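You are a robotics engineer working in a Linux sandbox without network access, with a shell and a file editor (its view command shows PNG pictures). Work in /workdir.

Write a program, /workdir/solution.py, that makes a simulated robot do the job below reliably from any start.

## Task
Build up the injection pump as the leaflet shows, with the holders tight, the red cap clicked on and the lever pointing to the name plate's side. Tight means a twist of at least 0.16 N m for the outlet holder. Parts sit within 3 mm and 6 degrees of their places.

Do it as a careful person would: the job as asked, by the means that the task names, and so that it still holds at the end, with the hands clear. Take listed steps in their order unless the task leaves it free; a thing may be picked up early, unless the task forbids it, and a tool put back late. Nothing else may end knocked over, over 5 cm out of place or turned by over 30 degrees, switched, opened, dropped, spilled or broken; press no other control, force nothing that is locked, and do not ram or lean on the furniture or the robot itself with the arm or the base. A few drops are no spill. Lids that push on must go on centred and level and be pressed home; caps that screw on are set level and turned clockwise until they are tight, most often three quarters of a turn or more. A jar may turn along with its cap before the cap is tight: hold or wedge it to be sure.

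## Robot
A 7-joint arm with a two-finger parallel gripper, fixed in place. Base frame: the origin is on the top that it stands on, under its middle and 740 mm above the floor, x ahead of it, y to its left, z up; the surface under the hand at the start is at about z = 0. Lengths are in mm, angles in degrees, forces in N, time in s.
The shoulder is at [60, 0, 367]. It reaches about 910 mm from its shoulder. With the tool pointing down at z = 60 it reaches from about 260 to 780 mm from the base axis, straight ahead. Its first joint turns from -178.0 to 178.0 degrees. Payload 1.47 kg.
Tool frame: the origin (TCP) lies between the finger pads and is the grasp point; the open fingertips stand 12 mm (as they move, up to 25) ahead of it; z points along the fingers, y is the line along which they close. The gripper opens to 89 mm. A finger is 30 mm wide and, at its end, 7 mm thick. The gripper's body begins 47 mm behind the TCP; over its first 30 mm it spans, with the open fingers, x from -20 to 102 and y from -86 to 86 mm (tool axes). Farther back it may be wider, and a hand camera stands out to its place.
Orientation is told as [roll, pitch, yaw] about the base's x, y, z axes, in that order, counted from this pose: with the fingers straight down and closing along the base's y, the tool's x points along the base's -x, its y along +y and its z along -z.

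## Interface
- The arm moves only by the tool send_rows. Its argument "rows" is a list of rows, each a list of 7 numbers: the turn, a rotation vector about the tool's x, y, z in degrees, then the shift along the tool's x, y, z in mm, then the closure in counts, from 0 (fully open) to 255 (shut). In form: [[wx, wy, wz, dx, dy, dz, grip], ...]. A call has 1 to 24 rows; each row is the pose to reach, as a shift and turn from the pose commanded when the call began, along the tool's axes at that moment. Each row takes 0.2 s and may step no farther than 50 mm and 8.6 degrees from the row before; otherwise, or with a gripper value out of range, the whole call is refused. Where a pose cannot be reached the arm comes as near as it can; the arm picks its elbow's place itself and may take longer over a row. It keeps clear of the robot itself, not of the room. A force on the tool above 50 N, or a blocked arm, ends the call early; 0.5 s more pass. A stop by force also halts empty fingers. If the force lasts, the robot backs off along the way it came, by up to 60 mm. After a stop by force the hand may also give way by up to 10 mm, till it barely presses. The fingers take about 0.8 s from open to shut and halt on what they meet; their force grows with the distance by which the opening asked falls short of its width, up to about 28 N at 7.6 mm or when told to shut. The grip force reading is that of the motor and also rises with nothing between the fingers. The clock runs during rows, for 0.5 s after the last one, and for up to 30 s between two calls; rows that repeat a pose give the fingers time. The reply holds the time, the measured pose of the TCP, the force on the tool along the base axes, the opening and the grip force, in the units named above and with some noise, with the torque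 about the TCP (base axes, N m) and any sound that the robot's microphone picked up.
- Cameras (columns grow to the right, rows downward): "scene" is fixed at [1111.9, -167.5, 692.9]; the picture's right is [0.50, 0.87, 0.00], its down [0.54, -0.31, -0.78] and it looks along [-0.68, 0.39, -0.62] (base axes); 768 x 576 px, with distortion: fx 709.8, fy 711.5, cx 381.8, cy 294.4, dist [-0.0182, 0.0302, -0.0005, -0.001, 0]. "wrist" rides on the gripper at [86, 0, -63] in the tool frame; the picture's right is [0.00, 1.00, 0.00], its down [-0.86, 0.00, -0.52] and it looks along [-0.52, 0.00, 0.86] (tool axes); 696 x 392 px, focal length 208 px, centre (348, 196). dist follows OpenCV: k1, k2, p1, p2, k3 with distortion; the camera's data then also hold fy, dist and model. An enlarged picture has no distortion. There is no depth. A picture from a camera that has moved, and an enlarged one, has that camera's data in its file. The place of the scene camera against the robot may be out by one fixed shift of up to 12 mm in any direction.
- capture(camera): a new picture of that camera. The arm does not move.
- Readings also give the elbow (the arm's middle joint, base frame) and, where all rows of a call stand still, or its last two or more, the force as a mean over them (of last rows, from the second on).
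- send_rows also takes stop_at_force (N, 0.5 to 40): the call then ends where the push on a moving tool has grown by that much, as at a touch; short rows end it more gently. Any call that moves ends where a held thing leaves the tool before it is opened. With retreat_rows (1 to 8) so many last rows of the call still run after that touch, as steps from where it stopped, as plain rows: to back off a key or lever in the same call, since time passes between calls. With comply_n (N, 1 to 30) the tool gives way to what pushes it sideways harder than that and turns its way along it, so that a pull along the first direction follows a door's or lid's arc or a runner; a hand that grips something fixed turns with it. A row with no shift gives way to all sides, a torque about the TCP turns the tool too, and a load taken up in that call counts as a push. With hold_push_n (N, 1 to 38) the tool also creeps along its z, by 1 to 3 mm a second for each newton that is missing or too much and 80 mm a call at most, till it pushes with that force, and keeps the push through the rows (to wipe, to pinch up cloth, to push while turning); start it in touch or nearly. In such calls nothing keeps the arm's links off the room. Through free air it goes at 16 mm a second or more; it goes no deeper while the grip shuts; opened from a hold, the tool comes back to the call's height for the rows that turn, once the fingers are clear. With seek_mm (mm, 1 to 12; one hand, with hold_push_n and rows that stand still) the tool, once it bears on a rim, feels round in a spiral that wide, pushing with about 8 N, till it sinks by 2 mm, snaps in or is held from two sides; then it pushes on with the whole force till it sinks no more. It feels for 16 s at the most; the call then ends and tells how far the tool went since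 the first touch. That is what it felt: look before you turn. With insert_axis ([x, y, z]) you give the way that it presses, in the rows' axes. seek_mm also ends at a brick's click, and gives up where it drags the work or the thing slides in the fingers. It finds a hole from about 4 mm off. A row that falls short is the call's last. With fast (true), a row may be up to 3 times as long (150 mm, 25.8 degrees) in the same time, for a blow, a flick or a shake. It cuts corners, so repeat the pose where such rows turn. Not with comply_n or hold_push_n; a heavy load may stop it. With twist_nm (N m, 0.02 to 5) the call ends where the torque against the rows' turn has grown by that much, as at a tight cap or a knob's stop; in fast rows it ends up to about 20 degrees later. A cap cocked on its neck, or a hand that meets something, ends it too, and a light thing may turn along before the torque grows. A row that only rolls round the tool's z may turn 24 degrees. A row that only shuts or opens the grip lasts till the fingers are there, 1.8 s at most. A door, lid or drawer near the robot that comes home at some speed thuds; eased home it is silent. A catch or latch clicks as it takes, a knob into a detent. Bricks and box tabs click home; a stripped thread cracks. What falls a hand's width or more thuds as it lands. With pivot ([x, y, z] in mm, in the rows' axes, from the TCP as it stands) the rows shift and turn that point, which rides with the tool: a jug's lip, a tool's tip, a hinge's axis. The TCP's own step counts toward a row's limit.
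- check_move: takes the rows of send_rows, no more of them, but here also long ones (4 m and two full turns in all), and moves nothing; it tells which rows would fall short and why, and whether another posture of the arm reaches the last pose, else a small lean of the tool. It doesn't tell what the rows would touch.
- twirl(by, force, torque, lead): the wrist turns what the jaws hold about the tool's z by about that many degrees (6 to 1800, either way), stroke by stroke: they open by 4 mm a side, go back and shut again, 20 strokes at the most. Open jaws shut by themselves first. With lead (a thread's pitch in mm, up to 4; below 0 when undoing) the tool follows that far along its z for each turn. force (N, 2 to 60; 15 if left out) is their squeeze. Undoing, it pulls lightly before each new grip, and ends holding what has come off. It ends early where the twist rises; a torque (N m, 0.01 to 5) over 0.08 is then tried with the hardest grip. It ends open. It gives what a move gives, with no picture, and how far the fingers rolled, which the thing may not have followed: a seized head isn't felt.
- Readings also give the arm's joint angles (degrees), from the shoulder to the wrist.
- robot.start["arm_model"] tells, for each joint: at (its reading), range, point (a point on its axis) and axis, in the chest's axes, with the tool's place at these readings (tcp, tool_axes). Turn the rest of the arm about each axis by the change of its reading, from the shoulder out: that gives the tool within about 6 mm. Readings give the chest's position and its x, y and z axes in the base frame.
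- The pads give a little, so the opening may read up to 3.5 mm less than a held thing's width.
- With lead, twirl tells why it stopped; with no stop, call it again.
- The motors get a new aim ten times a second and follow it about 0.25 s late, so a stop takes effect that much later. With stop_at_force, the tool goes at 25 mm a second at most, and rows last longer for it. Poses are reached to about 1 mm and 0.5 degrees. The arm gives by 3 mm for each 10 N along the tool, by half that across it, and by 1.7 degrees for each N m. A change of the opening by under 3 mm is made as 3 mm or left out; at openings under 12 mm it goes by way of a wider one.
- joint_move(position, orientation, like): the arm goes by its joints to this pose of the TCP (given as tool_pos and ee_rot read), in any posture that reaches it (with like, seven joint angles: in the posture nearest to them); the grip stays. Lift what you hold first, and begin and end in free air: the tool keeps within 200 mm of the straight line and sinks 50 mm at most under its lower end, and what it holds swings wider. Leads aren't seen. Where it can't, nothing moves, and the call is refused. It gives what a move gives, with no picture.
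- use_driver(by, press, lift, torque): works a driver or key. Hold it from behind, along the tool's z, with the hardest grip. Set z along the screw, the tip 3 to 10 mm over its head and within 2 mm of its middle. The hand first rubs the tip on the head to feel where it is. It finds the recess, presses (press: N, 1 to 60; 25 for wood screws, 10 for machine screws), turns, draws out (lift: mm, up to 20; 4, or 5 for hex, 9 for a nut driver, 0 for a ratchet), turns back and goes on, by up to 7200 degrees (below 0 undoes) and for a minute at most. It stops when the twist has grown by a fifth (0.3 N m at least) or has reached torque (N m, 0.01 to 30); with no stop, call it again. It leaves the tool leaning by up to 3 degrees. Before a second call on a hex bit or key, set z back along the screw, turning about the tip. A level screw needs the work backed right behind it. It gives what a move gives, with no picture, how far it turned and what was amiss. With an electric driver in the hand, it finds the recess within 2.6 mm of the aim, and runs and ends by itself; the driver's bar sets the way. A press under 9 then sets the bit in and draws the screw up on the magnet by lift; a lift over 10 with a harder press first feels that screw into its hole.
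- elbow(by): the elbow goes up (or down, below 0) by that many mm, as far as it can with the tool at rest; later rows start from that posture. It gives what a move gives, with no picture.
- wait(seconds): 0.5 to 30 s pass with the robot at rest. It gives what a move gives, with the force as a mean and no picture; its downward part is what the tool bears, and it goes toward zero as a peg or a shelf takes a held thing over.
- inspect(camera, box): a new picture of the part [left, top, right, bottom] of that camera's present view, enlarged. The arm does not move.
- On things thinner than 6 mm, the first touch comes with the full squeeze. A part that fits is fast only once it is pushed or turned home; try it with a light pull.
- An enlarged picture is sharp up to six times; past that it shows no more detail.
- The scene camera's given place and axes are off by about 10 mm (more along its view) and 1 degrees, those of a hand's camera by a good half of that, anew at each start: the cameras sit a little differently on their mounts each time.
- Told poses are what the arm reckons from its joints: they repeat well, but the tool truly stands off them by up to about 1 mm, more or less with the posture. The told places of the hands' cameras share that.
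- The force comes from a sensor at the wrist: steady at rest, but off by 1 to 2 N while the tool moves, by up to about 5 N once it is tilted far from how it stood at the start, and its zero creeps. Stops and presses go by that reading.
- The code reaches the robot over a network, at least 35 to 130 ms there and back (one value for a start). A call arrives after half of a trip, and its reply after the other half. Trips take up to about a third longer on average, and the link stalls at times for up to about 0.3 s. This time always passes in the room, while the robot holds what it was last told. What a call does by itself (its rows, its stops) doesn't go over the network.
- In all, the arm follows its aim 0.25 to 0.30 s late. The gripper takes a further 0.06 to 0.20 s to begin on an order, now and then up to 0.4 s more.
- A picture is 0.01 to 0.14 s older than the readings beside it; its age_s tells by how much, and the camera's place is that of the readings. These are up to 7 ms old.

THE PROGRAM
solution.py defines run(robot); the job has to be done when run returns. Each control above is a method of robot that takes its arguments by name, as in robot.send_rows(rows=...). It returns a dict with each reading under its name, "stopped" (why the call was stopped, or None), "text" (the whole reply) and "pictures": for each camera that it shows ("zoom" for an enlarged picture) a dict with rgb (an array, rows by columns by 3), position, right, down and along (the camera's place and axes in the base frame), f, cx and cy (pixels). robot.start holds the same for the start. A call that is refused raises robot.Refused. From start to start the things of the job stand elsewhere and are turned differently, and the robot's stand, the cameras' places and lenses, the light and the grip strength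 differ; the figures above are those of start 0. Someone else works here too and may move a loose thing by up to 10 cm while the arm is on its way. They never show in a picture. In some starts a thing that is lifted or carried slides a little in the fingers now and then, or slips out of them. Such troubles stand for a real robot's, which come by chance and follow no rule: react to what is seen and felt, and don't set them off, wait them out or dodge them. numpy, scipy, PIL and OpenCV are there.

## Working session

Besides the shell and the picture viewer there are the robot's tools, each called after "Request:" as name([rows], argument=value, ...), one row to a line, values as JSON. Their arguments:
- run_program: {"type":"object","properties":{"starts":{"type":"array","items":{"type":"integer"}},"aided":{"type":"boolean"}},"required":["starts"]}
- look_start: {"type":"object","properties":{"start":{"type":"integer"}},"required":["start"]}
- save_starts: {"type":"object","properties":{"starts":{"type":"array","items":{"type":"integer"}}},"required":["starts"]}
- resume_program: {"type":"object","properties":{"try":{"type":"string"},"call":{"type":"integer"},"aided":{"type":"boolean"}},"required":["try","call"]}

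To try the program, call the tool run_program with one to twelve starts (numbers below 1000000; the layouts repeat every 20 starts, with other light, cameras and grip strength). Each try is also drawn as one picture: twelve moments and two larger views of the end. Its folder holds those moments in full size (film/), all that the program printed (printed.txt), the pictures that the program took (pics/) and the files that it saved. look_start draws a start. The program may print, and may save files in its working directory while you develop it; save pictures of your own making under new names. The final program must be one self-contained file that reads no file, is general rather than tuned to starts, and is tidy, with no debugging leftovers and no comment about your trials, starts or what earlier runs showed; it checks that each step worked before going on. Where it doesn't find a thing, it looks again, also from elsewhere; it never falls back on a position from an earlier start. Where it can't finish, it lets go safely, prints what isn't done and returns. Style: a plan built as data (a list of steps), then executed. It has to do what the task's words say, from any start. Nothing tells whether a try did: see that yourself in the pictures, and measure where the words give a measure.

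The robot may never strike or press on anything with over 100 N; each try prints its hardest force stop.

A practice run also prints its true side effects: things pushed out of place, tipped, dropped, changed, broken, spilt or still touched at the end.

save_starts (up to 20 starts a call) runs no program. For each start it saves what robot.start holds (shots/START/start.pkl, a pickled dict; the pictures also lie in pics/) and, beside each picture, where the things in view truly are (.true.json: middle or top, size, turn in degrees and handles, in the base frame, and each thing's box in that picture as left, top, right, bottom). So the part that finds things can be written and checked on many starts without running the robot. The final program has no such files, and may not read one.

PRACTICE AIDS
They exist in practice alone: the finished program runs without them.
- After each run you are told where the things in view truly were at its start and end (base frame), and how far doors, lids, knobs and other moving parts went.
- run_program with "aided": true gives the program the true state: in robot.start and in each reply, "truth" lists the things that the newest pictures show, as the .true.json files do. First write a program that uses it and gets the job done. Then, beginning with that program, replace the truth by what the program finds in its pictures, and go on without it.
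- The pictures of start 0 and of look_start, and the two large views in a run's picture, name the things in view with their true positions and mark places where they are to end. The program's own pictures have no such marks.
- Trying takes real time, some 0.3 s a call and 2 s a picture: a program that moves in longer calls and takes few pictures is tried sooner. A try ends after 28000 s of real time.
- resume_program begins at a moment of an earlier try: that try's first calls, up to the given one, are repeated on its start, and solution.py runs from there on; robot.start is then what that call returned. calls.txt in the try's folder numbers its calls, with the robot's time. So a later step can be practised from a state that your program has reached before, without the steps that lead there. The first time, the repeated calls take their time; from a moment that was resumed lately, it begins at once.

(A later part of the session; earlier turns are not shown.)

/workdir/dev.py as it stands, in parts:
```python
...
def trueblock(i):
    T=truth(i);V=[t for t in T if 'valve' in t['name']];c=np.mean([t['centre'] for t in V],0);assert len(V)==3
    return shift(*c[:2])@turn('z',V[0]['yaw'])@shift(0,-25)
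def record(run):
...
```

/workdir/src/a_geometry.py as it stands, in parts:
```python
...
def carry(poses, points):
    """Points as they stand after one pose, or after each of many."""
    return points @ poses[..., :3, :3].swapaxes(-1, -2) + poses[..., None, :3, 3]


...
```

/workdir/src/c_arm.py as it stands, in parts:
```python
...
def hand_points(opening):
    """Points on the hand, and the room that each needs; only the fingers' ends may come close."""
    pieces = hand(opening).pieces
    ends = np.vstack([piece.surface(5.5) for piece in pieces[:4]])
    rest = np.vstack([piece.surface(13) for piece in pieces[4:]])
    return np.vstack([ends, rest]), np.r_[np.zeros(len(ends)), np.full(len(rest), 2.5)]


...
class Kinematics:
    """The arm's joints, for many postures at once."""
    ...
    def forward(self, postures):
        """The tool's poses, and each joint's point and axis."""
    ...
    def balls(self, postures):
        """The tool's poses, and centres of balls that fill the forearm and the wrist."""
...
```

View /workdir/start0/pics/000_scene.png

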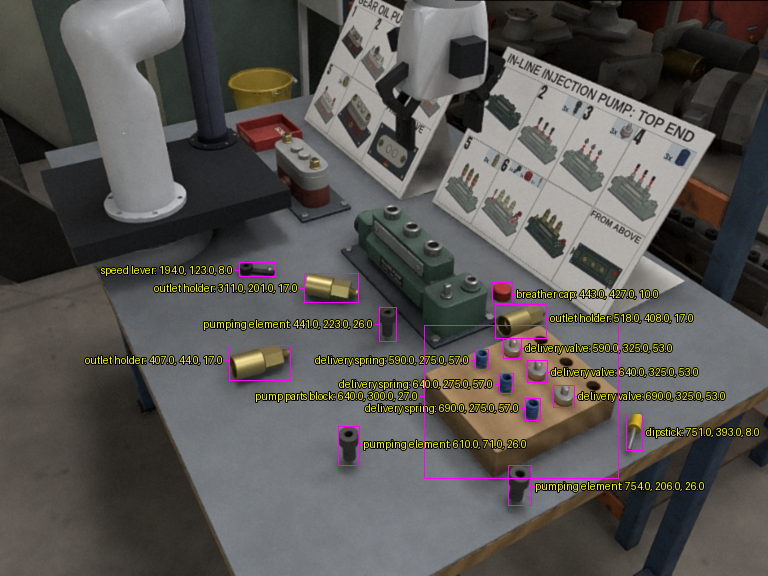

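```bash
cd /workdir; cat dev.py mock.py t23.py t24.py t26.py t27.py t29.py| cut -c1-260; ls runs shots my | tr '\n' ' '
```

```text
import pickle,time,json,glob,os,sys
for f in sorted(glob.glob('/workdir/src/[a-y]_*.py')): exec(compile(open(f).read(),f,'exec'))
np.set_printoptions(precision=2,suppress=True,linewidth=190)
exec(open('/workdir/dbg.py').read())
def campose(p): T=shift(*p['position']);T[:3,:3]=np.array([p['right'],p['down'],p['along']]).T;return T
def overlay(view,things,exact=False,k=1,im=None):
    im=cv2.resize(view.image[...,::-1].clip(0,255).astype(np.uint8),None,fx=k,fy=k,interpolation=cv2.INTER_CUBIC) if im is None else im
    for t in things:
        _,px,_=view.outline(t.shape,t.pose,max(1.2,4/k/view.scale(t.middle)),exact)
        for u in px:
            if abs(u).max()<5000: cv2.circle(im,tuple(np.round(((u+.5)*k-.5)*16).astype(int).tolist()),10,(0,255,0),-1,cv2.LINE_AA,4)
    return im
def sheet(ims,cols,out='/workdir/my/a.png',k=1):
    h=max(i.shape[0] for i in ims);w=max(i.shape[1] for i in ims)
    ims=[np.pad(i,((0,h-i.shape[0]),(0,w-i.shape[1]),(0,0))) for i in ims]
    while len(ims)%cols: ims.append(0*ims[0])
    cv2.imwrite(out,cv2.resize(np.vstack([np.hstack(ims[i:i+cols]) for i in range(0,len(ims),cols)]),None,fx=k,fy=k,interpolation=cv2.INTER_AREA))
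MOUNT0=np.eye(4);MOUNT0[:3,:3]=np.array([[0,1,0],[-.8556,0,-.5176],[-.5176,0,.8556]]).T;MOUNT0[:3,3]=86,0,-63
def oldview(f):
    p=pickle.load(open(f,'rb'));return View(p,told_pose(p)@MOUNT0@twist([3.269,0.784,8.275,-0.181,0.322,0.099]))
def truth(i):
    T=json.load(open('/workdir/shots/%d/pics/000_scene.true.json'%(i%20)))['things']
    for t in json.load(open('/workdir/shots/%d/pics/000_wrist.true.json'%(i%20)))['things']:
        if not any(u['name']==t['name'] and norm(np.subtract(u['centre'],t['centre']))<3 for u in T): T.append(t)
    return T
def trueblock(i):
    T=truth(i);V=[t for t in T if 'valve' in t['name']];c=np.mean([t['centre'] for t in V],0);assert len(V)==3
    return shift(*c[:2])@turn('z',V[0]['yaw'])@shift(0,-25)
def record(run):
    f=open(glob.glob('/workdir/runs/%s*/record.pkl'%run)[0],'rb');out=[]
    while True:
        try: out.append(pickle.load(f))
        except EOFError: break
    for n,k,r in out:
        if isinstance(r,dict):
            for p in r['pictures'].values(): p['png']=p.pop('rgb')
    return out
def unpack(r): return dict(r,pictures={c:dict(p,rgb=cv2.imdecode(p['png'],1)) for c,p in r['pictures'].items()})
class End(BaseException): pass
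class Replay:
    class Refused(Exception): pass
    def __init__(s,run,stop=10**9): s.rec=record(run); s.start=unpack(s.rec[0][2]); s.n=0; s.stop=stop
    def __getattr__(s,name):
        def f(**k):
            s.n+=1
            if s.n>=min(len(s.rec),s.stop): raise End()
            n,_,r=s.rec[s.n]
            if n!=name: raise End('diverged at %d: %s for %s'%(s.n,name,n))
            if isinstance(r,str): raise s.Refused(r)
            return unpack(r)
        return f
def pictures(run,mount=None):
    rec=record(run);s=rec[0][2];mount=inv(told_pose(s))@campose(s['pictures']['wrist']) if mount is None else mount;last=s;out=[]
    for i,(n,k,r) in enumerate(rec):
        if isinstance(r,dict) and 'tool_pos' in r: last=r
        if n=='inspect': v=View(unpack(r)['pictures']['zoom'],told_pose(last)@mount);v.call=i;v.tool=told_pose(last);v.width=last['grip_width'];out.append(v)
    return out
NAMES={'pumping element':ELEMENT,'delivery valve':VALVE,'delivery spring':SPRING,'outlet holder':HOLDER,'breather cap':CAP,'speed lever':LEVER,'dipstick':DIPSTICK}
def setpose(b,v): b.arm.reading=dict(b.arm.reading,tool_pos=v.tool[:3,3],ee_rot=Rotation.from_matrix((v.tool@FINGERS_DOWN)[:3,:3]).as_euler('xyz',degrees=True),grip_width=v.width)
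def compare(parts,i):
    T=[t for t in truth(i) if t['name'] in NAMES];out=[];left=list(parts);worst=0
    for t in T:
        c=[p for p in left if p.kind is NAMES[t['name']] and norm(p.middle-t['centre'])<8]
        if c: left.remove(c[0]);worst=max(worst,norm(c[0].middle-t['centre']))
        else: out.append('MISS %s %s'%(t['name'],t['centre']))
    return out+['EXTRA %s %s tilt %.0f'%(p.kind.name,p.middle.round(),angle(p.pose[:3,2],UP)) for p in left]+['worst %.1f'%worst]
def truepump(i):
    """nominal pump pose from the block and the known stand offsets"""
    B=trueblock(i);yaw=np.degrees(np.arctan2(B[1,0],B[0,0]));return B,yaw
"""Kinematic stand-in for the robot, for offline planner tests."""
class Mock:
    class Refused(Exception): pass
    def __init__(s,start):
        s.start=start; s.k=Kinematics(start); s.q=np.array(start['joint angles'],float); s.T=told_pose(start); s.w=88.8; s.block=0; s.t=0; s.n=0
    def reply(s,**k):
        s.n+=1
        return dict(stopped=None,text='',time=s.t,tool_pos=s.T[:3,3].tolist(),ee_rot=Rotation.from_matrix((s.T@FINGERS_DOWN)[:3,:3]).as_euler('xyz',degrees=True).tolist(),contact_force=[0,0,0],torque=[0,0,0],grip_width=s.w,grasp_force=0,**{'joint angles':s.q.t
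    def wait(s,seconds): s.t+=seconds+.5; return s.reply()
    def joint_move(s,position,orientation,like):
        s.t+=1+abs(s.q-like).max()/60; s.T=shift(*position)@turn('xyz',orientation)@FINGERS_DOWN; s.q=np.array(like); return s.reply()
    def send_rows(s,rows,**k):
        s.t+=.2*len(rows)+.5; s.T=s.T@twist(np.roll(rows[-1][:6],3)); s.w=max(s.block,88.9*(1-rows[-1][6]/255))
        q,u=s.k.solve(s.T[None],s.q[None],12); s.q=q[0]; return s.reply()
    def twirl(s,**k): r=s.reply(); r['stopped']='x'; return r
from dev import *
exec(open('mock.py').read())
def load(i):
    d=pickle.load(open('my/bench%d.pkl'%i,'rb'));b=Bench(Mock(pickle.load(open('shots/%d/start.pkl'%i,'rb'))));b.pump=Thing(PUMP,d['pump']);b.block=Thing(BLOCK,d['block'])
    b.scenery=[Thing(SHEET_AND_PROP,d['sheet']),Thing(NEIGHBOUR,d['pump'])];b.loose=[Thing(KINDS[k].shape,p,KINDS[k]) for k,p in d['loose']];return b
if __name__=='__main__':
  for i in map(int,sys.argv[1:]):
    b=load(i);pl=Planner(b);a=b.arm;out=[];t0=time.time()
    for step in PLAN:
        k=step.kind;goal=Goal([b.pump.pose@step.seat],sorted({0,k.drop/2,k.drop}),k.entry+22);t=time.time();best=None;bound=np.inf
        for part in [p for p in b.loose if p.kind is k]:
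            r=pl.pickup(part,goal,bound)
            if r: best=part,*r;bound=r[0].cost;break
        if not best: out.append('NONE %s r%.0f (%.0fs)'%(step.name,norm(part.middle[:2]),time.time()-t));b.loose.remove(part);b.fitted.append(Thing(k.shape,goal.poses[0],k));continue
        part,ap,w=best;a.robot.block=0;a.grip(ap.opening);ok=a.travel(ap.above,ap.posture);b.loose.remove(part);hold=inv(part.pose)@ap.tool;a.held=Thing(k.shape,inv(hold),k);a.robot.block=w;a.grip(0)
        put=pl.deliveries(k,hold[None],w,goal)[0];ok2=put and a.travel(put.above,put.posture);a.held=None;b.fitted.append(Thing(k.shape,goal.poses[0],k))
        out.append('%s %.1f %.0f/%.0f%s%s %.0fs'%(k.name.split()[-1][:3],ap.cost,angle(ap.tool[:3,2],-UP),angle(hold[:3,2],-UP),'' if ok else ' NOWAY','' if ok2 else ' NOWAY2',time.time()-t))
    print(i,' | '.join(out))
from t23 import *
from collections import Counter
def why(i,kind,r):
    b=load(i);pl=Planner(b);part=min([p for p in b.loose if p.kind is kind],key=lambda p:abs(norm(p.middle[:2])-r));print('==',i,kind.name,part.middle,inv(b.pump.pose)[:3]@np.r_[part.middle,1])
    rows={}
    for w in {x.width for x in kind.bands}:
        H=[h for h in holds(kind) if h.width==w];T=(part.pose@kind.turns@np.array([h.tool for h in H])[:,None]);th=np.repeat([round(angle(h.tool[:3,2],-UP)) for h in H],T.shape[1]);T=T.reshape(-1,4,4)
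        g=pl.gaps(T,w,round(w+5),LIFT,b.obstacles(part));ok=g.min(0)>LEAST_GAP
        for t in sorted(set(th)):
            I=np.flatnonzero(ok&(th==t))
            if len(I)>150: I=np.random.choice(I,150,False)
            n=np.isfinite(b.arm.postures_for(moved(T[I],LIFT*way_up(T[I])),[T[I]])[1]).sum() if len(I) else 0
            if (g[0][th==t]>LEAST_GAP).any(): print(' w%.0f th%d: table %d room %d ik %d/%d'%(w,t,(g[0][th==t]>LEAST_GAP).sum(),(ok&(th==t)).sum(),n,len(I)),end=';')
        print()
if __name__=='__main__':
    why(7,DIPSTICK,474);why(7,VALVE,810);why(0,LEVER,230);why(1,LEVER,855);why(4,ELEMENT,819);why(4,HOLDER,577)
    k=load(0).arm.kinematics;print(k.low,k.high)
from t23 import *
for i in map(int,sys.argv[1:]):
    b=load(i);f=Fitter(b);a=b.arm;out=[]
    for step in PLAN:
        k=step.kind;goal=Goal([b.pump.pose@step.seat],sorted({0,k.drop/2,k.drop}),k.entry+22);t=time.time()
        if k in (HOLDER,LEVER,DIPSTICK):
          for n in range(3):
            try: part,(ap,w),stop=f.plan_move(k,goal)
            except Trouble as e: out.append('%s!!! %.0fs'%(e,time.time()-t));b.loose.remove([p for p in b.loose if p.kind is k][0]);break
            out.append('%s%s %.1f %.0f/%.0f w%.0f %.0fs'%('' if stop is goal else 'RELAY ',part.kind.name[-6:],ap.cost,angle(ap.tool[:3,2],-UP),angle(ap.tool[:3,2],-part.pose[:3,2]),w,time.time()-t))
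            if stop is goal: b.loose.remove(part);break
            part.pose=stop.poses[0]
        else: b.loose.remove([p for p in b.loose if p.kind is k][0])
        b.fitted[step]=Thing(k.shape,goal.poses[0],k)
    print(i,' | '.join(out),flush=True)
from dev import *
def restore(run):
    d=pickle.load(open('runs/%s/bench.pkl'%run,'rb'));b=Bench(Replay(run));b.pump=Thing(PUMP,d['pump']);b.block=Thing(BLOCK,d['block']);b.camera.mount=d['mount']
    b.scenery=[Thing(SHEET_AND_PROP,d['sheet']),Thing(NEIGHBOUR,d['pump'])];b.loose=[Thing(KINDS[k].shape,p,KINDS[k]) for k,p in d['loose']]
    V=pictures(run,d['mount'])
    for v in V: v.image=(v.image*d['gains']).astype(np.float32)
    return b,V
if __name__=='__main__':
  ims=[]
  for run,pt in (('018_start3',(239,-363,10)),('018_start6',(642,-51,26))):
    b,V=restore(run);pt=np.array(pt,float);b.loose=[p for p in b.loose if norm(p.middle-pt)>12]
    for v in V:
        if 42<v.call<80 and v.shows(pt[None],30)[0]:
            setpose(b,v);LOG.clear();r=b.identify(v,pt);print(run,v.call,'slant %.0f'%angle(v.eye-pt,UP),[('%s %.0f e%.2f l%.0f c%.2f w%.0f'%(p.kind.name[-5:],angle(p.pose[:3,2],UP),s.edges,s.length,s.colour,w)) for _,p,s,c,w in LOG])
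            u=v.project(pt).astype(int);im=overlay(v,[r] if r else [],k=3);im=np.pad(im,((200,200),(200,200),(0,0)));ims.append(im[3*u[1]+50:3*u[1]+350,3*u[0]+50:3*u[0]+350])
  sheet(ims,6)
from t27 import *
def views_at(run,calls):
    d=pickle.load(open('runs/%s/bench.pkl'%run,'rb'));V=pictures(run,d['mount']);return [[v for v in V if v.call==c][0] for c in calls]
def calls(run,name,what):
    out=[];on=False
    for l in open('runs/%s/log.txt'%run):
        w=l.split()
        if w[1]=='take': on=name in l
        if on and w[1]==what: out.append(int(w[0]))
    return out
if __name__=='__main__':
  ims=[]
  for run,name,what in (('020_start9','lever','measure'),('020_start9','lever','load'),('020_start17','lever','load'),('020_start9','lever','seated'),('020_start16','spring','load'),('020_start11','spring','load')):
    v,=views_at(run,calls(run,name,what)[:1]);ims.append((255*(v.image[...,::-1].clip(0,255)/255)**.6).astype(np.uint8))
  sheet(ims,3,k=.9)
my: a.png all_a.png b.png bench0.pkl bench1.pkl bench2.pkl bench3.pkl bench4.pkl bench5.pkl bench6.pkl bench7.pkl bench8.pkl c.png corr0.npy d.png e.png f.png g.png m0.png m1.png m2.png m3.png m4.png o1 o2  runs: 002_start3 003_start0 004_start0 005_start0 006_start0 007_start0 008_start0 009_start0 010_start0 011_start0 012_start0 013_start20 013_start23 014_start0 014_start22 014_start23 014_start5 015_start22 015_start41 015_start44 015_start46 015_start47 015_start48 016_start0 017_start0 018_start3 018_start6 018_start8 019_start8 020_start10 020_start11 020_start12 020_start13 020_start14 020_start15 020_start16 020_start17 020_start18 020_start19 020_start9 021_start12  shots: 0 1 10 11 12 13 14 15 16 17 18 19 2 3 4 5 6 7 8 9 
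```

```bash
cd /workdir; for r in 9 11 12 14 15 16 17; do echo "--- $r"; awk '/ == /{s=$3" "$4} /TROUBLE/{print $0} /lower/{ if (s ~ /lever|red|holder/) print s, $0}' runs/020_start$r/log.txt | cut -c1-150 | head -24; done
```

```text
--- 9
outlet holder  349 lower  [ 0.01 -0.29  0.16] [2.8, 0.6, -1.7]
outlet holder  400 lower  [ 0.3   0.31 -0.79] [0.1, 1.9, -2.5]
outlet holder  451 lower stopped in row 24: the force o [0.2  0.42 4.14] [-0.3, -0.4, -2.2]
outlet holder  459 lower  [ 0.19  0.07 -0.07] [0.0, -0.3, -1.9]
lever t=1061  501 lower stopped in row 7: the force on [ 0.73  0.47 13.55] [-0.6, 0.1, 1.0]
lever t=1061  508 lower stopped in row 7: the force on [ 0.39 -0.07 14.04] [-0.6, 0.0, 1.0]
lever t=1061  515 lower stopped in row 7: the force on [ 1.06 -0.34 13.98] [-0.5, 0.1, 1.2]
lever t=1061  522 lower  [-0.46 -1.88 -0.01] [0.7, -0.7, 0.6]
red cap  544 lower stopped in row 8: the force on [0.5  0.13 6.73] [0.1, 0.1, 0.1]
red cap  559 lower  [ 0.78 -0.16  1.88] [-1.2, 0.5, 4.3]
--- 11
 141 TROUBLE the part is not in the hand
 237 TROUBLE the pumping element does not go in
 461 TROUBLE the delivery spring is not in its seat
 534 TROUBLE the part is not in the hand
 696 TROUBLE the part cannot be put in place as it is held
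outlet holder  702 lower  [0.42 0.19 0.57] [-0.5, -0.2, -2.2]
 754 TROUBLE the part cannot be put in place as it is held
outlet holder  760 lower  [-0.13 -0.27  0.55] [-1.0, 0.1, -2.4]
 803 TROUBLE the part is not in the hand
--- 12
 204 TROUBLE the pumping element does not go in
 292 TROUBLE the pumping element does not go in
 374 TROUBLE the pumping element does not go in
--- 14
outlet holder  355 lower  [0.68 0.8  0.44] [-1.2, 1.2, -3.1]
outlet holder  398 lower  [ 0.14  0.09 -0.26] [-2.2, 1.8, -2.8]
outlet holder  449 lower  [ 0.39  0.27 -0.25] [2.0, 2.5, -4.1]
lever t=999  491 lower stopped in row 7: the force on [-0.94  0.62 12.71] [-0.5, 0.7, 0.0]
lever t=999  501 lower stopped in row 7: the force on [-0.55  0.54 12.99] [-0.7, 0.3, 0.0]
lever t=999  511 lower stopped in row 7: the force on [ 0.87 -0.1  13.74] [-0.5, 0.7, 0.2]
lever t=999  519 lower stopped in row 7: the force on [-0.86 -0.36 12.19] [-0.8, 0.1, -0.5]
 520 TROUBLE the lever does not go in
lever t=1064  525 lower  [ 0.33 -0.4   0.06] [-0.1, 1.0, -0.6]
 564 TROUBLE the part is not in the hand
lever t=1142  613 lower stopped in row 8: the force on [ 1.28  0.77 13.71] [-0.1, 0.6, 0.0]
lever t=1142  620 lower stopped in row 8: the force on [ 1.33  0.99 10.45] [-0.3, 0.5, -0.1]
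lever t=1142  630 lower  [ 1.4  -2.22  0.06] [1.4, 0.0, -0.6]
red cap  658 lower  [-0.07  0.58  1.03] [-0.3, 1.0, 3.0]
 695 TROUBLE the part cannot be put in place as it is held
--- 15
outlet holder  361 lower  [ 1.07 -0.39  0.83] [3.0, -0.9, -1.6]
outlet holder  404 lower  [ 0.06  0.49 -0.29] [-0.5, -0.1, -1.8]
outlet holder  454 lower  [-0.18 -0.03 -0.23] [1.9, -1.5, -3.7]
lever t=1019  494 lower  [-0.29 -0.19  0.34] [-0.2, 0.2, 0.0]
red cap  517 lower stopped in row 8: the force on [0.03 0.03 6.91] [-0.3, -0.1, -0.2]
red cap  532 lower  [0.29 0.15 1.21] [-0.7, -0.5, 2.5]
 553 TROUBLE no dipstick is to be seen
--- 16
 305 TROUBLE the delivery spring is not in its seat
 434 TROUBLE no delivery spring is to be seen
 546 TROUBLE no delivery spring is to be seen
 658 TROUBLE no delivery spring is to be seen
--- 17
outlet holder  368 lower  [-0.12  0.76  0.23] [0.8, 3.3, -2.7]
outlet holder  414 lower  [ 0.34 -0.17  1.97] [-0.4, 0.3, -1.1]
outlet holder  455 lower  [ 0.05 -0.39  0.09] [0.2, 0.4, -0.3]
lever t=1012  500 lower stopped in row 7: the force on [-0.54  0.25 12.56] [-0.5, 0.4, 0.3]
lever t=1012  508 lower stopped in row 8: the force on [-0.92  0.07 11.78] [-0.3, 0.8, 0.1]
lever t=1012  516 lower stopped in row 7: the force on [-0.4   0.51 13.11] [-0.8, 0.2, 0.6]
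lever t=1012  526 lower stopped in row 8: the force on [-0.69  0.16 12.28] [-0.7, 0.4, 0.3]
 527 TROUBLE the lever does not go in
lever t=1075  535 lower  [0.14 0.51 0.17] [0.0, 0.7, -0.1]
lever t=1112  581 lower stopped in row 8: the force on [ 0.92  0.72 12.86] [-0.8, 0.7, 0.8]
lever t=1112  589 lower stopped in row 8: the force on [ 0.91  0.46 11.59] [-0.2, 0.2, 1.2]
lever t=1112  599 lower stopped in row 8: the force on [0.88 1.29 6.44] [-0.4, 0.8, 0.9]
lever t=1112  608 lower stopped in row 8: the force on [ 0.83  0.76 11.05] [-0.2, 0.3, 0.6]
 609 TROUBLE the lever does not go in
lever t=1166  616 lower  [ 0.01  0.12 -0.04] [-0.2, 0.6, -0.3]
lever t=1207  666 lower stopped in row 7: the force on [ 0.69  0.13 12.5 ] [-0.2, 0.2, 0.1]
lever t=1207  673 lower stopped in row 8: the force on [ 0.74  0.45 12.  ] [-0.2, 0.4, 0.5]
lever t=1207  683 lower stopped in row 8: the force on [0.91 0.36 6.41] [-0.4, 0.1, 0.8]
lever t=1207  693 lower stopped in row 8: the force on [ 0.62 -0.02 11.45] [-0.1, 0.4, 0.1]
 694 TROUBLE the lever does not go in
```

```bash
cd /workdir; cat t31.py | cut -c1-330; cat t32.py | cut -c1-300; python t29.py
```

```text
from t29 import *
def model(p):
    h,c,s,w,z0,z1,L,a,rp,rt,xp,R=p
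    return Shape(Lathe([(0,0),(R,0),(R,h-c),(R-c,h),(0,h)]),Box((-s,s),(-s,s),(h-.1,h),exact=True),Box((9,L),(-w,w),(z0,z1),exact=True),Lathe([(0,a-.3),(rp,a),(rt,16),(0,16)],(xp,0)))
p=np.array([13,0.1,4.4,4.5,2,7.2,45,12,4.9,3,40,11.]);names='h c s w z0 z1 L a rp rt xp R'.split();data=[]
for run in ('020_start9','020_start17','020_start15','020_start14'):
    b,_=restore(run);q=[q for q in b.loose if q.kind is LEVER][0];v,=views_at(run,calls(run,'lever','measure')[:1]);setpose(b,v);cov=b.covers(q)[-1:];S=model(p)
    g=likeliest(v,S,about_middle(S,q.pose,twist(grid(steps_to(3,.5),steps_to(3,.5),[0],[0],[0],steps_to(4,1)))),cov);g[2,3]=0;g[:3,:3]=turn('z',np.degrees(np.arctan2(g[1,0],g[0,0])))[:3,:3];data.append([v,g,cov])
    if run!='020_start17':
        v,=views_at(run,calls(run,'lever','seated')[-1:]);setpose(b,v);cov=b.covers()[-1:];g=b.pump.pose@PLAN[12].seat
        g=likeliest(v,S,about_middle(S,g,twist(grid(steps_to(2,.4),steps_to(2,.4),[0],[0],[0],steps_to(4,1)))),cov);data.append([v,g,cov])
def score(p,keep=False):
    S=model(p);t=0
    for d in data:
        v,g,cov=d;_,P=refine([v],S,g,(1,1,.003,.001,.001,2),cov,reaches=(.8,.4) if keep else (.4,))
        if keep: d[1]=P
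        pts,px,n=v.outline(S,P,.7,True);sh=v.sees(carry(P,pts),cov);sc=v.scale(P[:3,3]);o,f=v.edges_across(px[sh],n[sh],.5*sc);t+=np.mean(f*np.exp(-(o/sc/.2)**2))
    return t/len(data)
for it,st in enumerate((.2,.12,.08)):
    score(p,True)
    for i in range(len(p)):
        c=[p+np.eye(len(p))[i]*st*k for k in (0,-1,1,-2,2)];c=[x for x in c if x[4]>=-.01];p=max(c,key=score)
    print(dict(zip(names,p.round(2).tolist())),score(p),flush=True)
from t29 import *
data=[]
for run in ('020_start9','020_start17','020_start15','020_start14'):
    b,V=restore(run);res=[]
    for c in calls(run,'valve','measure')[:3]:
        l=[l for l in open('runs/%s/log.txt'%run) if l.split()[:2]==[str(c),'measure']][0];res.append(np.array(l.split('[')[-1].strip(']\n').split(),float)[:3])
    B=b.block.pose@shift(*np.mean(res,0))
    for c in calls(run,'spring','measure')[:3]:
        v=[v for v in V if v.call==c][0];setpose(b,v);P=min([B@p for k,p in STATIONS if k is SPRING],key=lambda P:norm(P[:2,3]-v.tool[:2,3]));data.append((v,P,b.covers()[-1:]))
for R,r,z0,z1 in ((7.8,5.3,0,21),(7.8,5.3,0,22),(7.8,5.3,1,22),(7.7,5.2,1,21.5),(7.7,5.2,0,21.5),(7.7,5.2,2,21.5),(7.6,5.2,1,22),(7.7,5.0,1,22)):
    S=Shape(Lathe([(r,z0),(R,z0),(R,z1),(r,z1),(r,z0)]));E=[]
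    for v,P,cov in data:
        g=likeliest(v,S,about_middle(S,P,twist(grid(steps_to(4,.6),steps_to(4,.6),[0],[0],[0],[0]))),cov);s,Q=refine([v],S,g,(1,1,.02,.05,.05,2),cov);d=Q[:3,3]-P[:3,3];h=unit((P[:3,3]-v.eye)*(1,1,0));E.append((d@h,d@np.cross(UP,h),s))
    print(R,r,z0,z1,np.mean(E,0),np.std(E,0))
```

View /workdir/my/a.png

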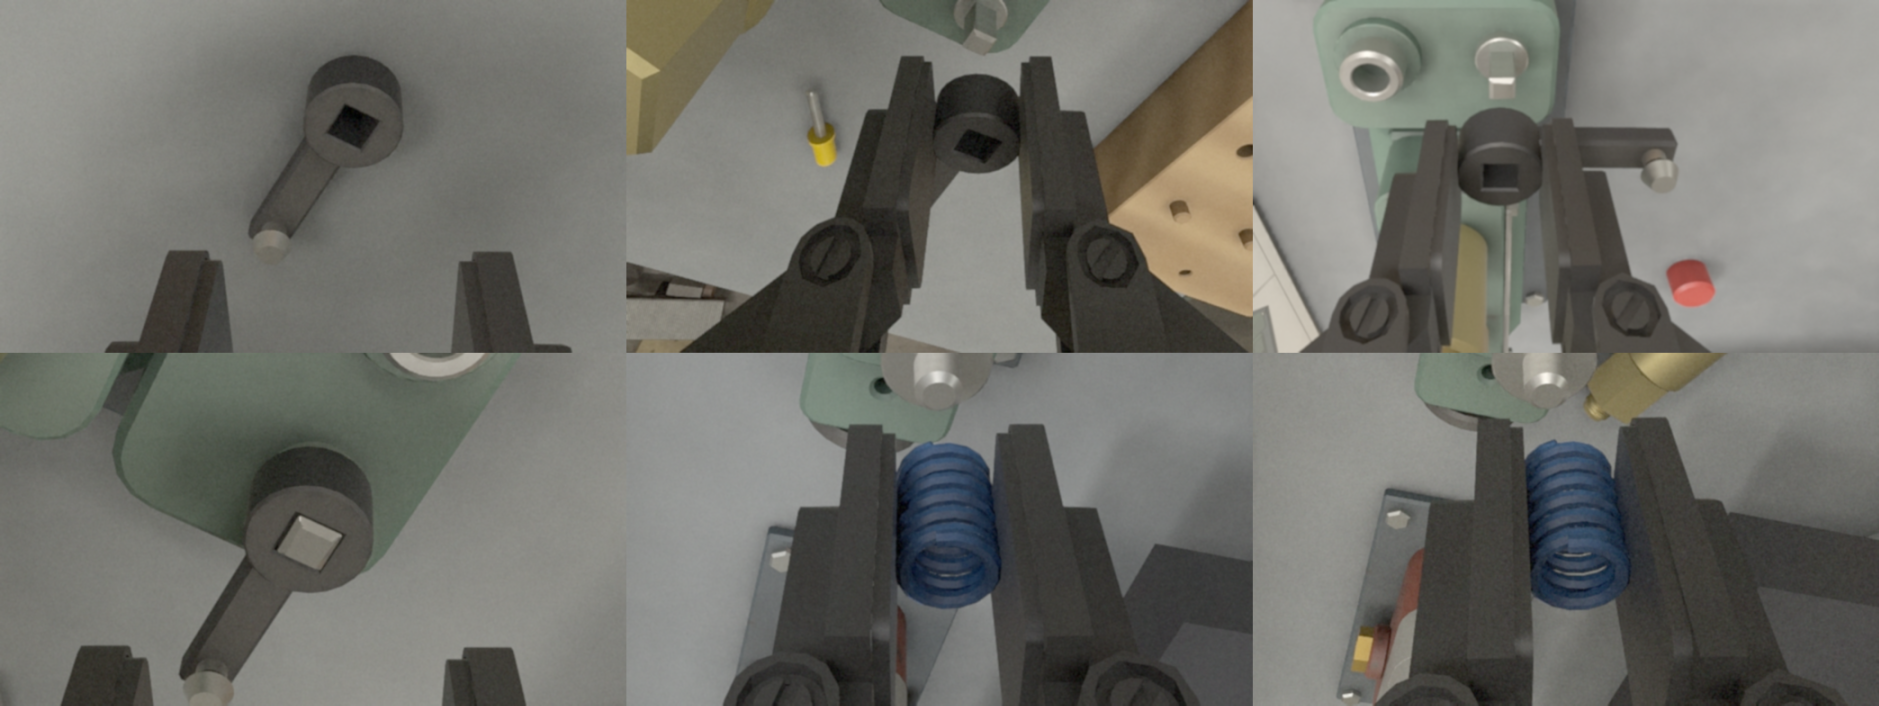

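```bash
cd /workdir; awk '$1>=660 && $1<=760' runs/020_start11/log.txt | cut -c1-170; echo; awk '$1>=672 && $1<=740' runs/020_start14/log.txt | cut -c1-170; awk '$1>=125 && $1<=142' runs/020_start11/log.txt | cut -c1-170
```

```text
 661 pump 0.53 [-0.43 -0.06  0.04  0.   -0.01 -0.06]
 662 seated 0.80 [-0.84 -0.07  0.09 -0.49  2.03 -0.  ]
 662 == delivery spring 3 t=852
 662 take delivery spring [624. 295.  57.] direct cost 2.9 tilt 0/0 w16
 666 measure 0.87 [-0.96  0.14 -0.4  -0.06  0.44 -2.  ]
 671 grip 15.6 15.9 [-0.13  0.01 -0.3   0.13 -0.17 -0.17]
 672 bring 1.2 tilt 0 [ 48.   5.   0. 135.  -0.  40.  19.]
 675 load [0.68 0.49] [-1.18 -0.49  0.3  -0.28  1.98 -0.  ]
 676 pump 0.58 [-0.38 -0.29  0.09  0.    0.01 -0.01]
 680 lower  [-0.27 -0.35 -0.22] [-0.8, -0.4, 1.3]
 684 pump 0.48 [-0.04 -0.18  0.21  0.    0.    0.03]
 685 seated 0.87 [-0.01 -0.01 -0.71  0.3  -0.05 -0.  ]
 685 == outlet holder 1 t=885
 685 take outlet holder [411.  97.  16.] direct cost 6.0 tilt 21/75 w34
 689 measure 0.87 [-0.14  0.1   0.08 -0.24 -0.13 -0.02]
 695 grip 33.6 33.5 [ 0.16  0.46  0.32  0.11 -0.01  0.01]
 696 TROUBLE the part cannot be put in place as it is held
 696 == outlet holder 1 t=908
 696 bring 0.6 tilt 15 [ 24.  17.   0. 136.   9.  41.  16.]
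 699 load [0.76] [-0.43 -0.5   0.17 -0.42  0.26  0.  ]
 702 lower  [0.42 0.19 0.57] [-0.5, -0.2, -2.2]
 707 pump 0.51 [-0.3  -0.15 -0.52 -0.    0.02 -0.02]
 708 seated 0.37 [-0.04 -0.04 -0.28 -0.82  0.05  0.  ]
 711 pump 0.51 [ 0.03  0.06  0.23 -0.    0.01 -0.02]
 712 seated 0.21 [-0.41 -0.25  6.53 -0.24  0.3  -0.  ]
 713 pump 0.51 [ 0.06  0.02  0.26 -0.    0.01 -0.02]
 714 seated 0.77 [-0.31  0.98 -0.42  1.15 -0.07  0.  ]
 717 pump 0.56 [-0.11 -0.59 -0.49 -0.    0.01  0.  ]
 718 seated 0.32 [-0.21 -0.01 -2.65 -0.59 -0.06 -0.16]
 721 pump 0.50 [-0.19  0.34  0.61 -0.01  0.   -0.  ]
 722 seated 0.19 [ 0.38  0.39 -8.16  0.17 -0.43 -0.  ]
 723 pump 0.48 [-0.14  0.4   0.51 -0.01 -0.    0.  ]
 724 seated 0.70 [ 0.31  1.26 -0.34  2.16 -0.39  0.01]
 727 pump 0.56 [-0.84  0.92  0.38 -0.   -0.   -0.01]
 728 seated 0.17 [-0.24 -0.19  0.44 -0.28  0.4   0.  ]
 731 pump 0.51 [-0.65  0.37  0.16 -0.    0.01  0.03]
 732 seated 0.19 [-0.15  0.69 -8.19  0.84  0.2   0.  ]
 733 pump 0.50 [-0.74  0.28  0.28 -0.    0.    0.04]
 734 seated 0.81 [ 0.36  0.03 -0.87 -2.14  0.25 -0.  ]
 737 == outlet holder 1 t=944
 737 take outlet holder [414. 166.  16.] direct cost 6.1 tilt 37/60 w34
 741 measure 0.89 [ 0.32 -0.42 -0.06 -0.01 -0.6  -0.  ]
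 748 grip 33.6 33.5 [-0.03 -0.09 -0.13  0.31  0.33 -0.12]
 749 bring 1.7 tilt 60 [ 90.  18.   2. 129. -49.  80. 152.]
 754 load [0.72] [ 3.77 -2.73  1.23 -2.1  -3.31 -0.06]
 754 TROUBLE the part cannot be put in place as it is held
 754 == outlet holder 1 t=980
 754 bring 1.2 tilt 40 [ 19.  11.  -2. 153. -56.  47. -21.]
 758 load [0.62 0.62] [ 0.46  0.2   0.11  0.23 -0.26 -0.01]
 760 lower  [-0.13 -0.27  0.55] [-1.0, 0.1, -2.4]

 676 press [ 0.26 -0.34 -1.47] [-12.5, -7.9, 26.9] , 1.0]] | heard: snap
 680 pump 0.73 [ 0.22 -0.2  -0.1  -0.02  0.02 -0.08]
 681 seated 0.91 [ 0.26  0.34  0.27  0.23 -0.08  0.  ]
 681 == dipstick t=1258
 681 take dipstick [587. 205.   8.] direct cost 8.2 tilt 4/90 w13
 688 measure 0.86 [-0.61 -1.14 -0.76 -1.17  0.37 -0.08]
 694 grip 13 12.8 [-0.03 -0.06  0.07 -0.08  0.07  0.33]
 695 bring 3.7 tilt 90 [-16.  44.  26. 160. 113.  81. 154.]
 695 bring 8.7 tilt 90 [-16.  44.  26. 160. 113.  81. 154.]
 695 bring 13.7 tilt 90 [-16.  44.  26. 160. 113.  81. 154.]
 695 bring 18.7 tilt 90 [-16.  44.  26. 160. 113.  81. 154.]
 695 TROUBLE the part cannot be put in place as it is held
 695 == dipstick t=1282
 695 bring 1.1 tilt 4 [ 84.  33. -61. 142.  60.  31. 153.]
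 698 load [0.53 0.49] [ 0.67  0.07 -2.59 -0.22 -0.02  0.  ]
 703 lower  [-0.26 -0.84  0.43] [-0.2, 0.8, -0.6]
 708 pump 0.69 [ 0.08 -0.26 -0.14 -0.   -0.01 -0.05]
 709 seated 0.91 [ 0.1   0.37 -0.05  0.29 -0.1   0.  ]
 712 pump 0.80 [ 0.39 -0.41 -0.11  0.01 -0.03  0.02]
 713 seated 0.80 [ 0.01  0.36 -7.39  0.44 -0.03  0.  ]
 716 pump 0.67 [-0.17 -0.21  0.32  0.   -0.01 -0.05]
 717 seated 0.73 [-0.38 -0.1  -1.29 -0.37  1.95 -0.12]
 720 pump 0.89 [ 0.37 -0.43  0.06  0.   -0.01 -0.01]
 721 seated 0.74 [-0.07  0.4  -7.14  0.49  0.07  0.  ]
 724 pump 0.88 [ 0.24 -0.09 -0.61  0.01  0.03 -0.04]
 725 seated 0.03 [ 0.13  0.16 -2.11  0.36 -0.4  -0.  ]
 728 pump 0.86 [-0.06 -0.54 -0.24  0.01 -0.01  0.04]
 729 seated 0.85 [-0.02  0.21 -7.54  0.2   0.01  0.  ]
 732 == dipstick t=1327
 732 take dipstick [470. 105.   8.] direct cost 6.4 tilt 64/30 w13
 737 measure 0.79 [-0.6   1.47  2.06  0.08  0.57  0.01]
 126 pump 0.50 [-0.71  0.37 -0.25 -0.   -0.    0.02]
 127 seated 0.86 [-0.2   0.4   0.24  0.21 -0.    0.  ]
 127 == pumping element 2 t=173
 127 take pumping element [206. 164.  26.] direct cost 3.6 tilt 15/15 w23
 131 measure 0.85 [-0.97 -0.08 -0.7   0.05  0.22 -0.01]
 140 grip 23 22.7 [-0.49 -0.2  -0.06  0.03  0.47  0.07]
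 141 TROUBLE the part is not in the hand
 141 == pumping element 2 t=202
```

```bash
cd /workdir; cat > t33.py <<'E'
from dev import *
from collections import Counter
for run in sys.argv[1:]:
    rec=record(run);C=Counter()
    for n,k,r in rec:
        if isinstance(r,str): C[r[:260]]+=1
    print(run,C.most_common(3))
    print([(np.round(r['joint angles']).astype(int).tolist(),np.round(r['tool_pos']).astype(int).tolist()) for n,k,r in rec[:60] if n in('wait','start')][:9])
E
python t33.py 020_start10 020_start19 020_start14 | cut -c1-900; head -12 runs/020_start10/log.txt | cut -c1-150; python - <<'E'
from dev import *
for i in range(20):
    B=trueblock(i);print(i,B[:2,3].round(),'%.0f'%np.degrees(np.arctan2(B[1,0],B[0,0])),end=' | ')
E
```

```text
020_start10 [('it found no way there; nothing moved', 37)]
[([39, -12, 3, 120, 1, 72, -138], [368, 280, 383]), ([73, 5, 5, 113, 15, 65, -109], [114, 480, 313]), ([80, 2, 14, 118, -1, 60, -130], [23, 475, 313]), ([77, 0, 18, 119, 1, 62, 50], [15, 462, 315]), ([76, -18, 5, 133, 18, 57, 117], [78, 421, 360]), ([167, -6, -46, 120, -28, 69, -5], [-87, 425, 348])]
020_start19 [('it found no way there; nothing moved', 37)]
[([86, -1, 7, 113, 0, 68, -87], [38, 471, 358]), ([77, 3, 1, 116, 15, 65, -108], [104, 469, 313]), ([84, 4, 10, 115, -2, 61, -129], [24, 487, 313]), ([103, -8, 4, 132, -15, 50, 71], [-32, 432, 305]), ([80, -19, 3, 133, 16, 57, 120], [70, 418, 363]), ([153, -6, -33, 120, -28, 69, -6], [-79, 424, 352])]
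020_start14 [('it found no way there; nothing moved', 7)]
[([28, 3, 10, 114, -1, 63, -141], [440, 302, 323]), ([22, -3, 5, 122, 15, 65, -114], [421, 242, 313]), ([29, 1, 13, 119, -1, 60, -92], [412, 310, 312]), ([30, 1, 14, 118, 1, 61, 88], [400, 326, 314]), ([18, -2, 3, 117, 24, 69, 144], [451, 234, 353]), ([23, 17, 2, 91, 17, 86, -21], [490, 270, 352]), ([35, 21, -1, 83, 9, 90, 33], [470, 324, 363]), ([32, 6, -7, 85, 30, 87, 156], [472, 329, 514]), ([30, 22, 1, 91, -9, 56, 35], [613, 299, 338])]
  10 pump 0.83
  17 pump 0.82
  22 pump 0.73
  23 refused [ 76. -18.   5. 133.  18.  57. 117.] [116.  -4.   3. 120. -24.  67.  -8.]
  25 refused [ 96. -11.   4. 126.  -3.  62.  55.] [116.  -4.   3. 120. -24.  67.  -8.]
  27 refused [106.  -8.   4. 123. -14.  64.  23.] [116.  -4.   3. 120. -24.  67.  -8.]
  29 refused [111.  -6.   4. 122. -19.  66.   7.] [116.  -4.   3. 120. -24.  67.  -8.]
  30 refused [111.  -6.   4. 122. -19.  66.   7.] [114.  -5.   3. 121. -21.  66.  -0.]
  32 refused [114.  -5.   3. 121. -21.  66.  -0.] [116.  -4.   3. 120. -24.  67.  -8.]
  37 pump 0.77
  38 refused [167.  -6. -46. 120. -28.  69.  -5.] [ 119.   -0.   -1.  115.  -23.   71. -141.]
  39 refused [167.  -6. -46. 120. -28.  69.  -5.] [143.  -3. -24. 117. -26.  70. -73.]
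0 [640. 300.] 0 | 1 [652. 260.] -4 | 2 [669. 291.] -3 | 3 [ 305. -665.] -90 | 4 [640. 300.] 0 | 5 [690. 253.] 1 | 6 [ 617. -226.] -47 | 7 [690. 300.] 0 | 8 [640. 250.] 0 | 9 [ 627. -263.] -45 | 10 [271. 691.] 49 | 11 [570. 315.] 6 | 12 [590. 300.] 0 | 13 [590. 250.] 0 | 14 [664. 312.] -5 | 15 [ 300. -640.] -90 | 16 [590. 300.] 0 | 17 [640. 300.] 0 | 18 [575. 267.] 1 | 19 [232. 686.] 41 | 
```

```bash
cd /workdir; cat > t34.py <<'E'
from dev import *
import re
for run in ('020_start10','020_start19','020_start14'):
    rec=record(run);K=Kinematics(rec[0][2]);last=rec[0][2];seen=set()
    for n,k,r in rec:
        if n=='joint_move':
            q=np.array(k['like']);t,b=K.balls(q[None]);d=norm(b[0][:,:2]-(-115,180),axis=1);i=d.argmin();_,P,A=K.forward(q[None])
            hp=carry(t[0],hand_points(89)[0]);dh=norm(hp[:,:2]-(-115,180),axis=1).min()
            if isinstance(r,str) or d[i]<190 or abs(np.array(r['joint angles'])-q).max()>15: print(run[-2:],'REF' if isinstance(r,str) else 'ok %3.0f'%abs(np.array(r['joint angles'])-q).max(),q.round(),'d %.0f z %.0f hand %.0f'%(d[i],b[0][i,2],dh),'elbow',P[0,3].round(),'from',np.round(last['joint angles']))
        if isinstance(r,dict) and 'joint angles' in r: last=r
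E
python t34.py | awk 'NR<=14 || /^14/' | cut -c1-170
```

```text
10 ok  13 [  93.    2.    2.  118.   -1.   60. -130.] d 159 z 676 hand 217 elbow [ 55.  60. 659.] from [  73.    5.    5.  113.   15.   65. -109.]
10 ok   7 [ 86.   1.   9. 118.  -0.  61. -40.] d 159 z 677 hand 229 elbow [ 56.  57. 659.] from [  80.    2.   14.  118.   -1.   60. -130.]
10 ok  14 [ 91.   0.   4. 119.   1.  62.  50.] d 158 z 678 hand 249 elbow [ 55.  53. 660.] from [ 79.   1.  16. 118.  -0.  61. -40.]
10 REF [116.  -4.   3. 120. -24.  67.  -8.] d 65 z 653 hand 152 elbow [ 44.  25. 663.] from [ 76. -18.   5. 133.  18.  57. 117.]
10 ok   5 [ 96. -11.   4. 126.  -3.  62.  55.] d 137 z 656 hand 192 elbow [ 56.  -5. 665.] from [ 76. -18.   5. 133.  18.  57. 117.]
10 REF [116.  -4.   3. 120. -24.  67.  -8.] d 65 z 653 hand 152 elbow [ 44.  25. 663.] from [ 91. -11.   9. 127.  -2.  62.  54.]
10 ok   5 [106.  -8.   4. 123. -14.  64.  23.] d 103 z 655 hand 173 elbow [ 53.  11. 664.] from [ 91. -11.   9. 127.  -2.  62.  54.]
10 REF [116.  -4.   3. 120. -24.  67.  -8.] d 65 z 653 hand 152 elbow [ 44.  25. 663.] from [101.  -8.   9. 123. -13.  64.  23.]
10 ok   8 [111.  -6.   4. 122. -19.  66.   7.] d 84 z 654 hand 166 elbow [ 49.  18. 664.] from [101.  -8.   9. 123. -13.  64.  23.]
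10 REF [116.  -4.   3. 120. -24.  67.  -8.] d 65 z 653 hand 152 elbow [ 44.  25. 663.] from [103.  -6.  12. 122. -18.  66.   7.]
10 REF [114.  -5.   3. 121. -21.  66.  -0.] d 74 z 654 hand 158 elbow [ 47.  22. 664.] from [103.  -6.  12. 122. -18.  66.   7.]
10 REF [116.  -4.   3. 120. -24.  67.  -8.] d 65 z 653 hand 152 elbow [ 44.  25. 663.] from [134.  -6. -16. 121. -23.  67.   1.]
10 REF [ 119.   -0.   -1.  115.  -23.   71. -141.] d 69 z 656 hand 139 elbow [ 36.  44. 660.] from [167.  -6. -46. 120. -28.  69.  -5.]
10 REF [143.  -3. -24. 117. -26.  70. -73.] d 70 z 658 hand 153 elbow [ 47.  35. 662.] from [167.  -6. -46. 120. -28.  69.  -5.]
14 ok   1 [ 74. -48.   7. 152.  -9.  74.  81.] d 149 z 585 hand 175 elbow [   3. -176.  600.] from [ 46. -47.   3. 149.  -7.  89. 139.]
14 REF [  16.   23.   -0.  112.   59.   78. -136.] d 418 z 654 hand 512 elbow [218.  45. 615.] from [ 15.  18.   4. 140.  24.  55.  17.]
14 REF [ 136.   42.  -94.  163. -158.   24. -145.] d 140 z 593 hand 364 elbow [-42. 171. 588.] from [  96.   41.  -49.  159. -144.   48. -148.]
14 REF [ 116.   41.  -72.  161. -151.   36. -147.] d 204 z 562 hand 372 elbow [ 14. 207. 576.] from [  96.   41.  -49.  159. -144.   48. -148.]
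14 REF [ 116.   41.  -72.  161. -151.   36. -147.] d 204 z 562 hand 372 elbow [ 14. 207. 576.] from [ 107.   41.  -61.  160. -148.   42. -147.]
14 REF [ 136.   42.  -94.  163. -158.   24. -145.] d 140 z 593 hand 364 elbow [-42. 171. 588.] from [ 114.   37.  -72.  161. -150.   38. -152.]
14 REF [ 126.   42.  -83.  162. -155.   30. -146.] d 172 z 577 hand 370 elbow [-15. 192. 582.] from [ 114.   37.  -72.  161. -150.   38. -152.]
14 REF [ 136.   42.  -94.  163. -158.   24. -145.] d 140 z 593 hand 364 elbow [-42. 171. 588.] from [ 126.   34.  -86.  163. -151.   33. -156.]
```

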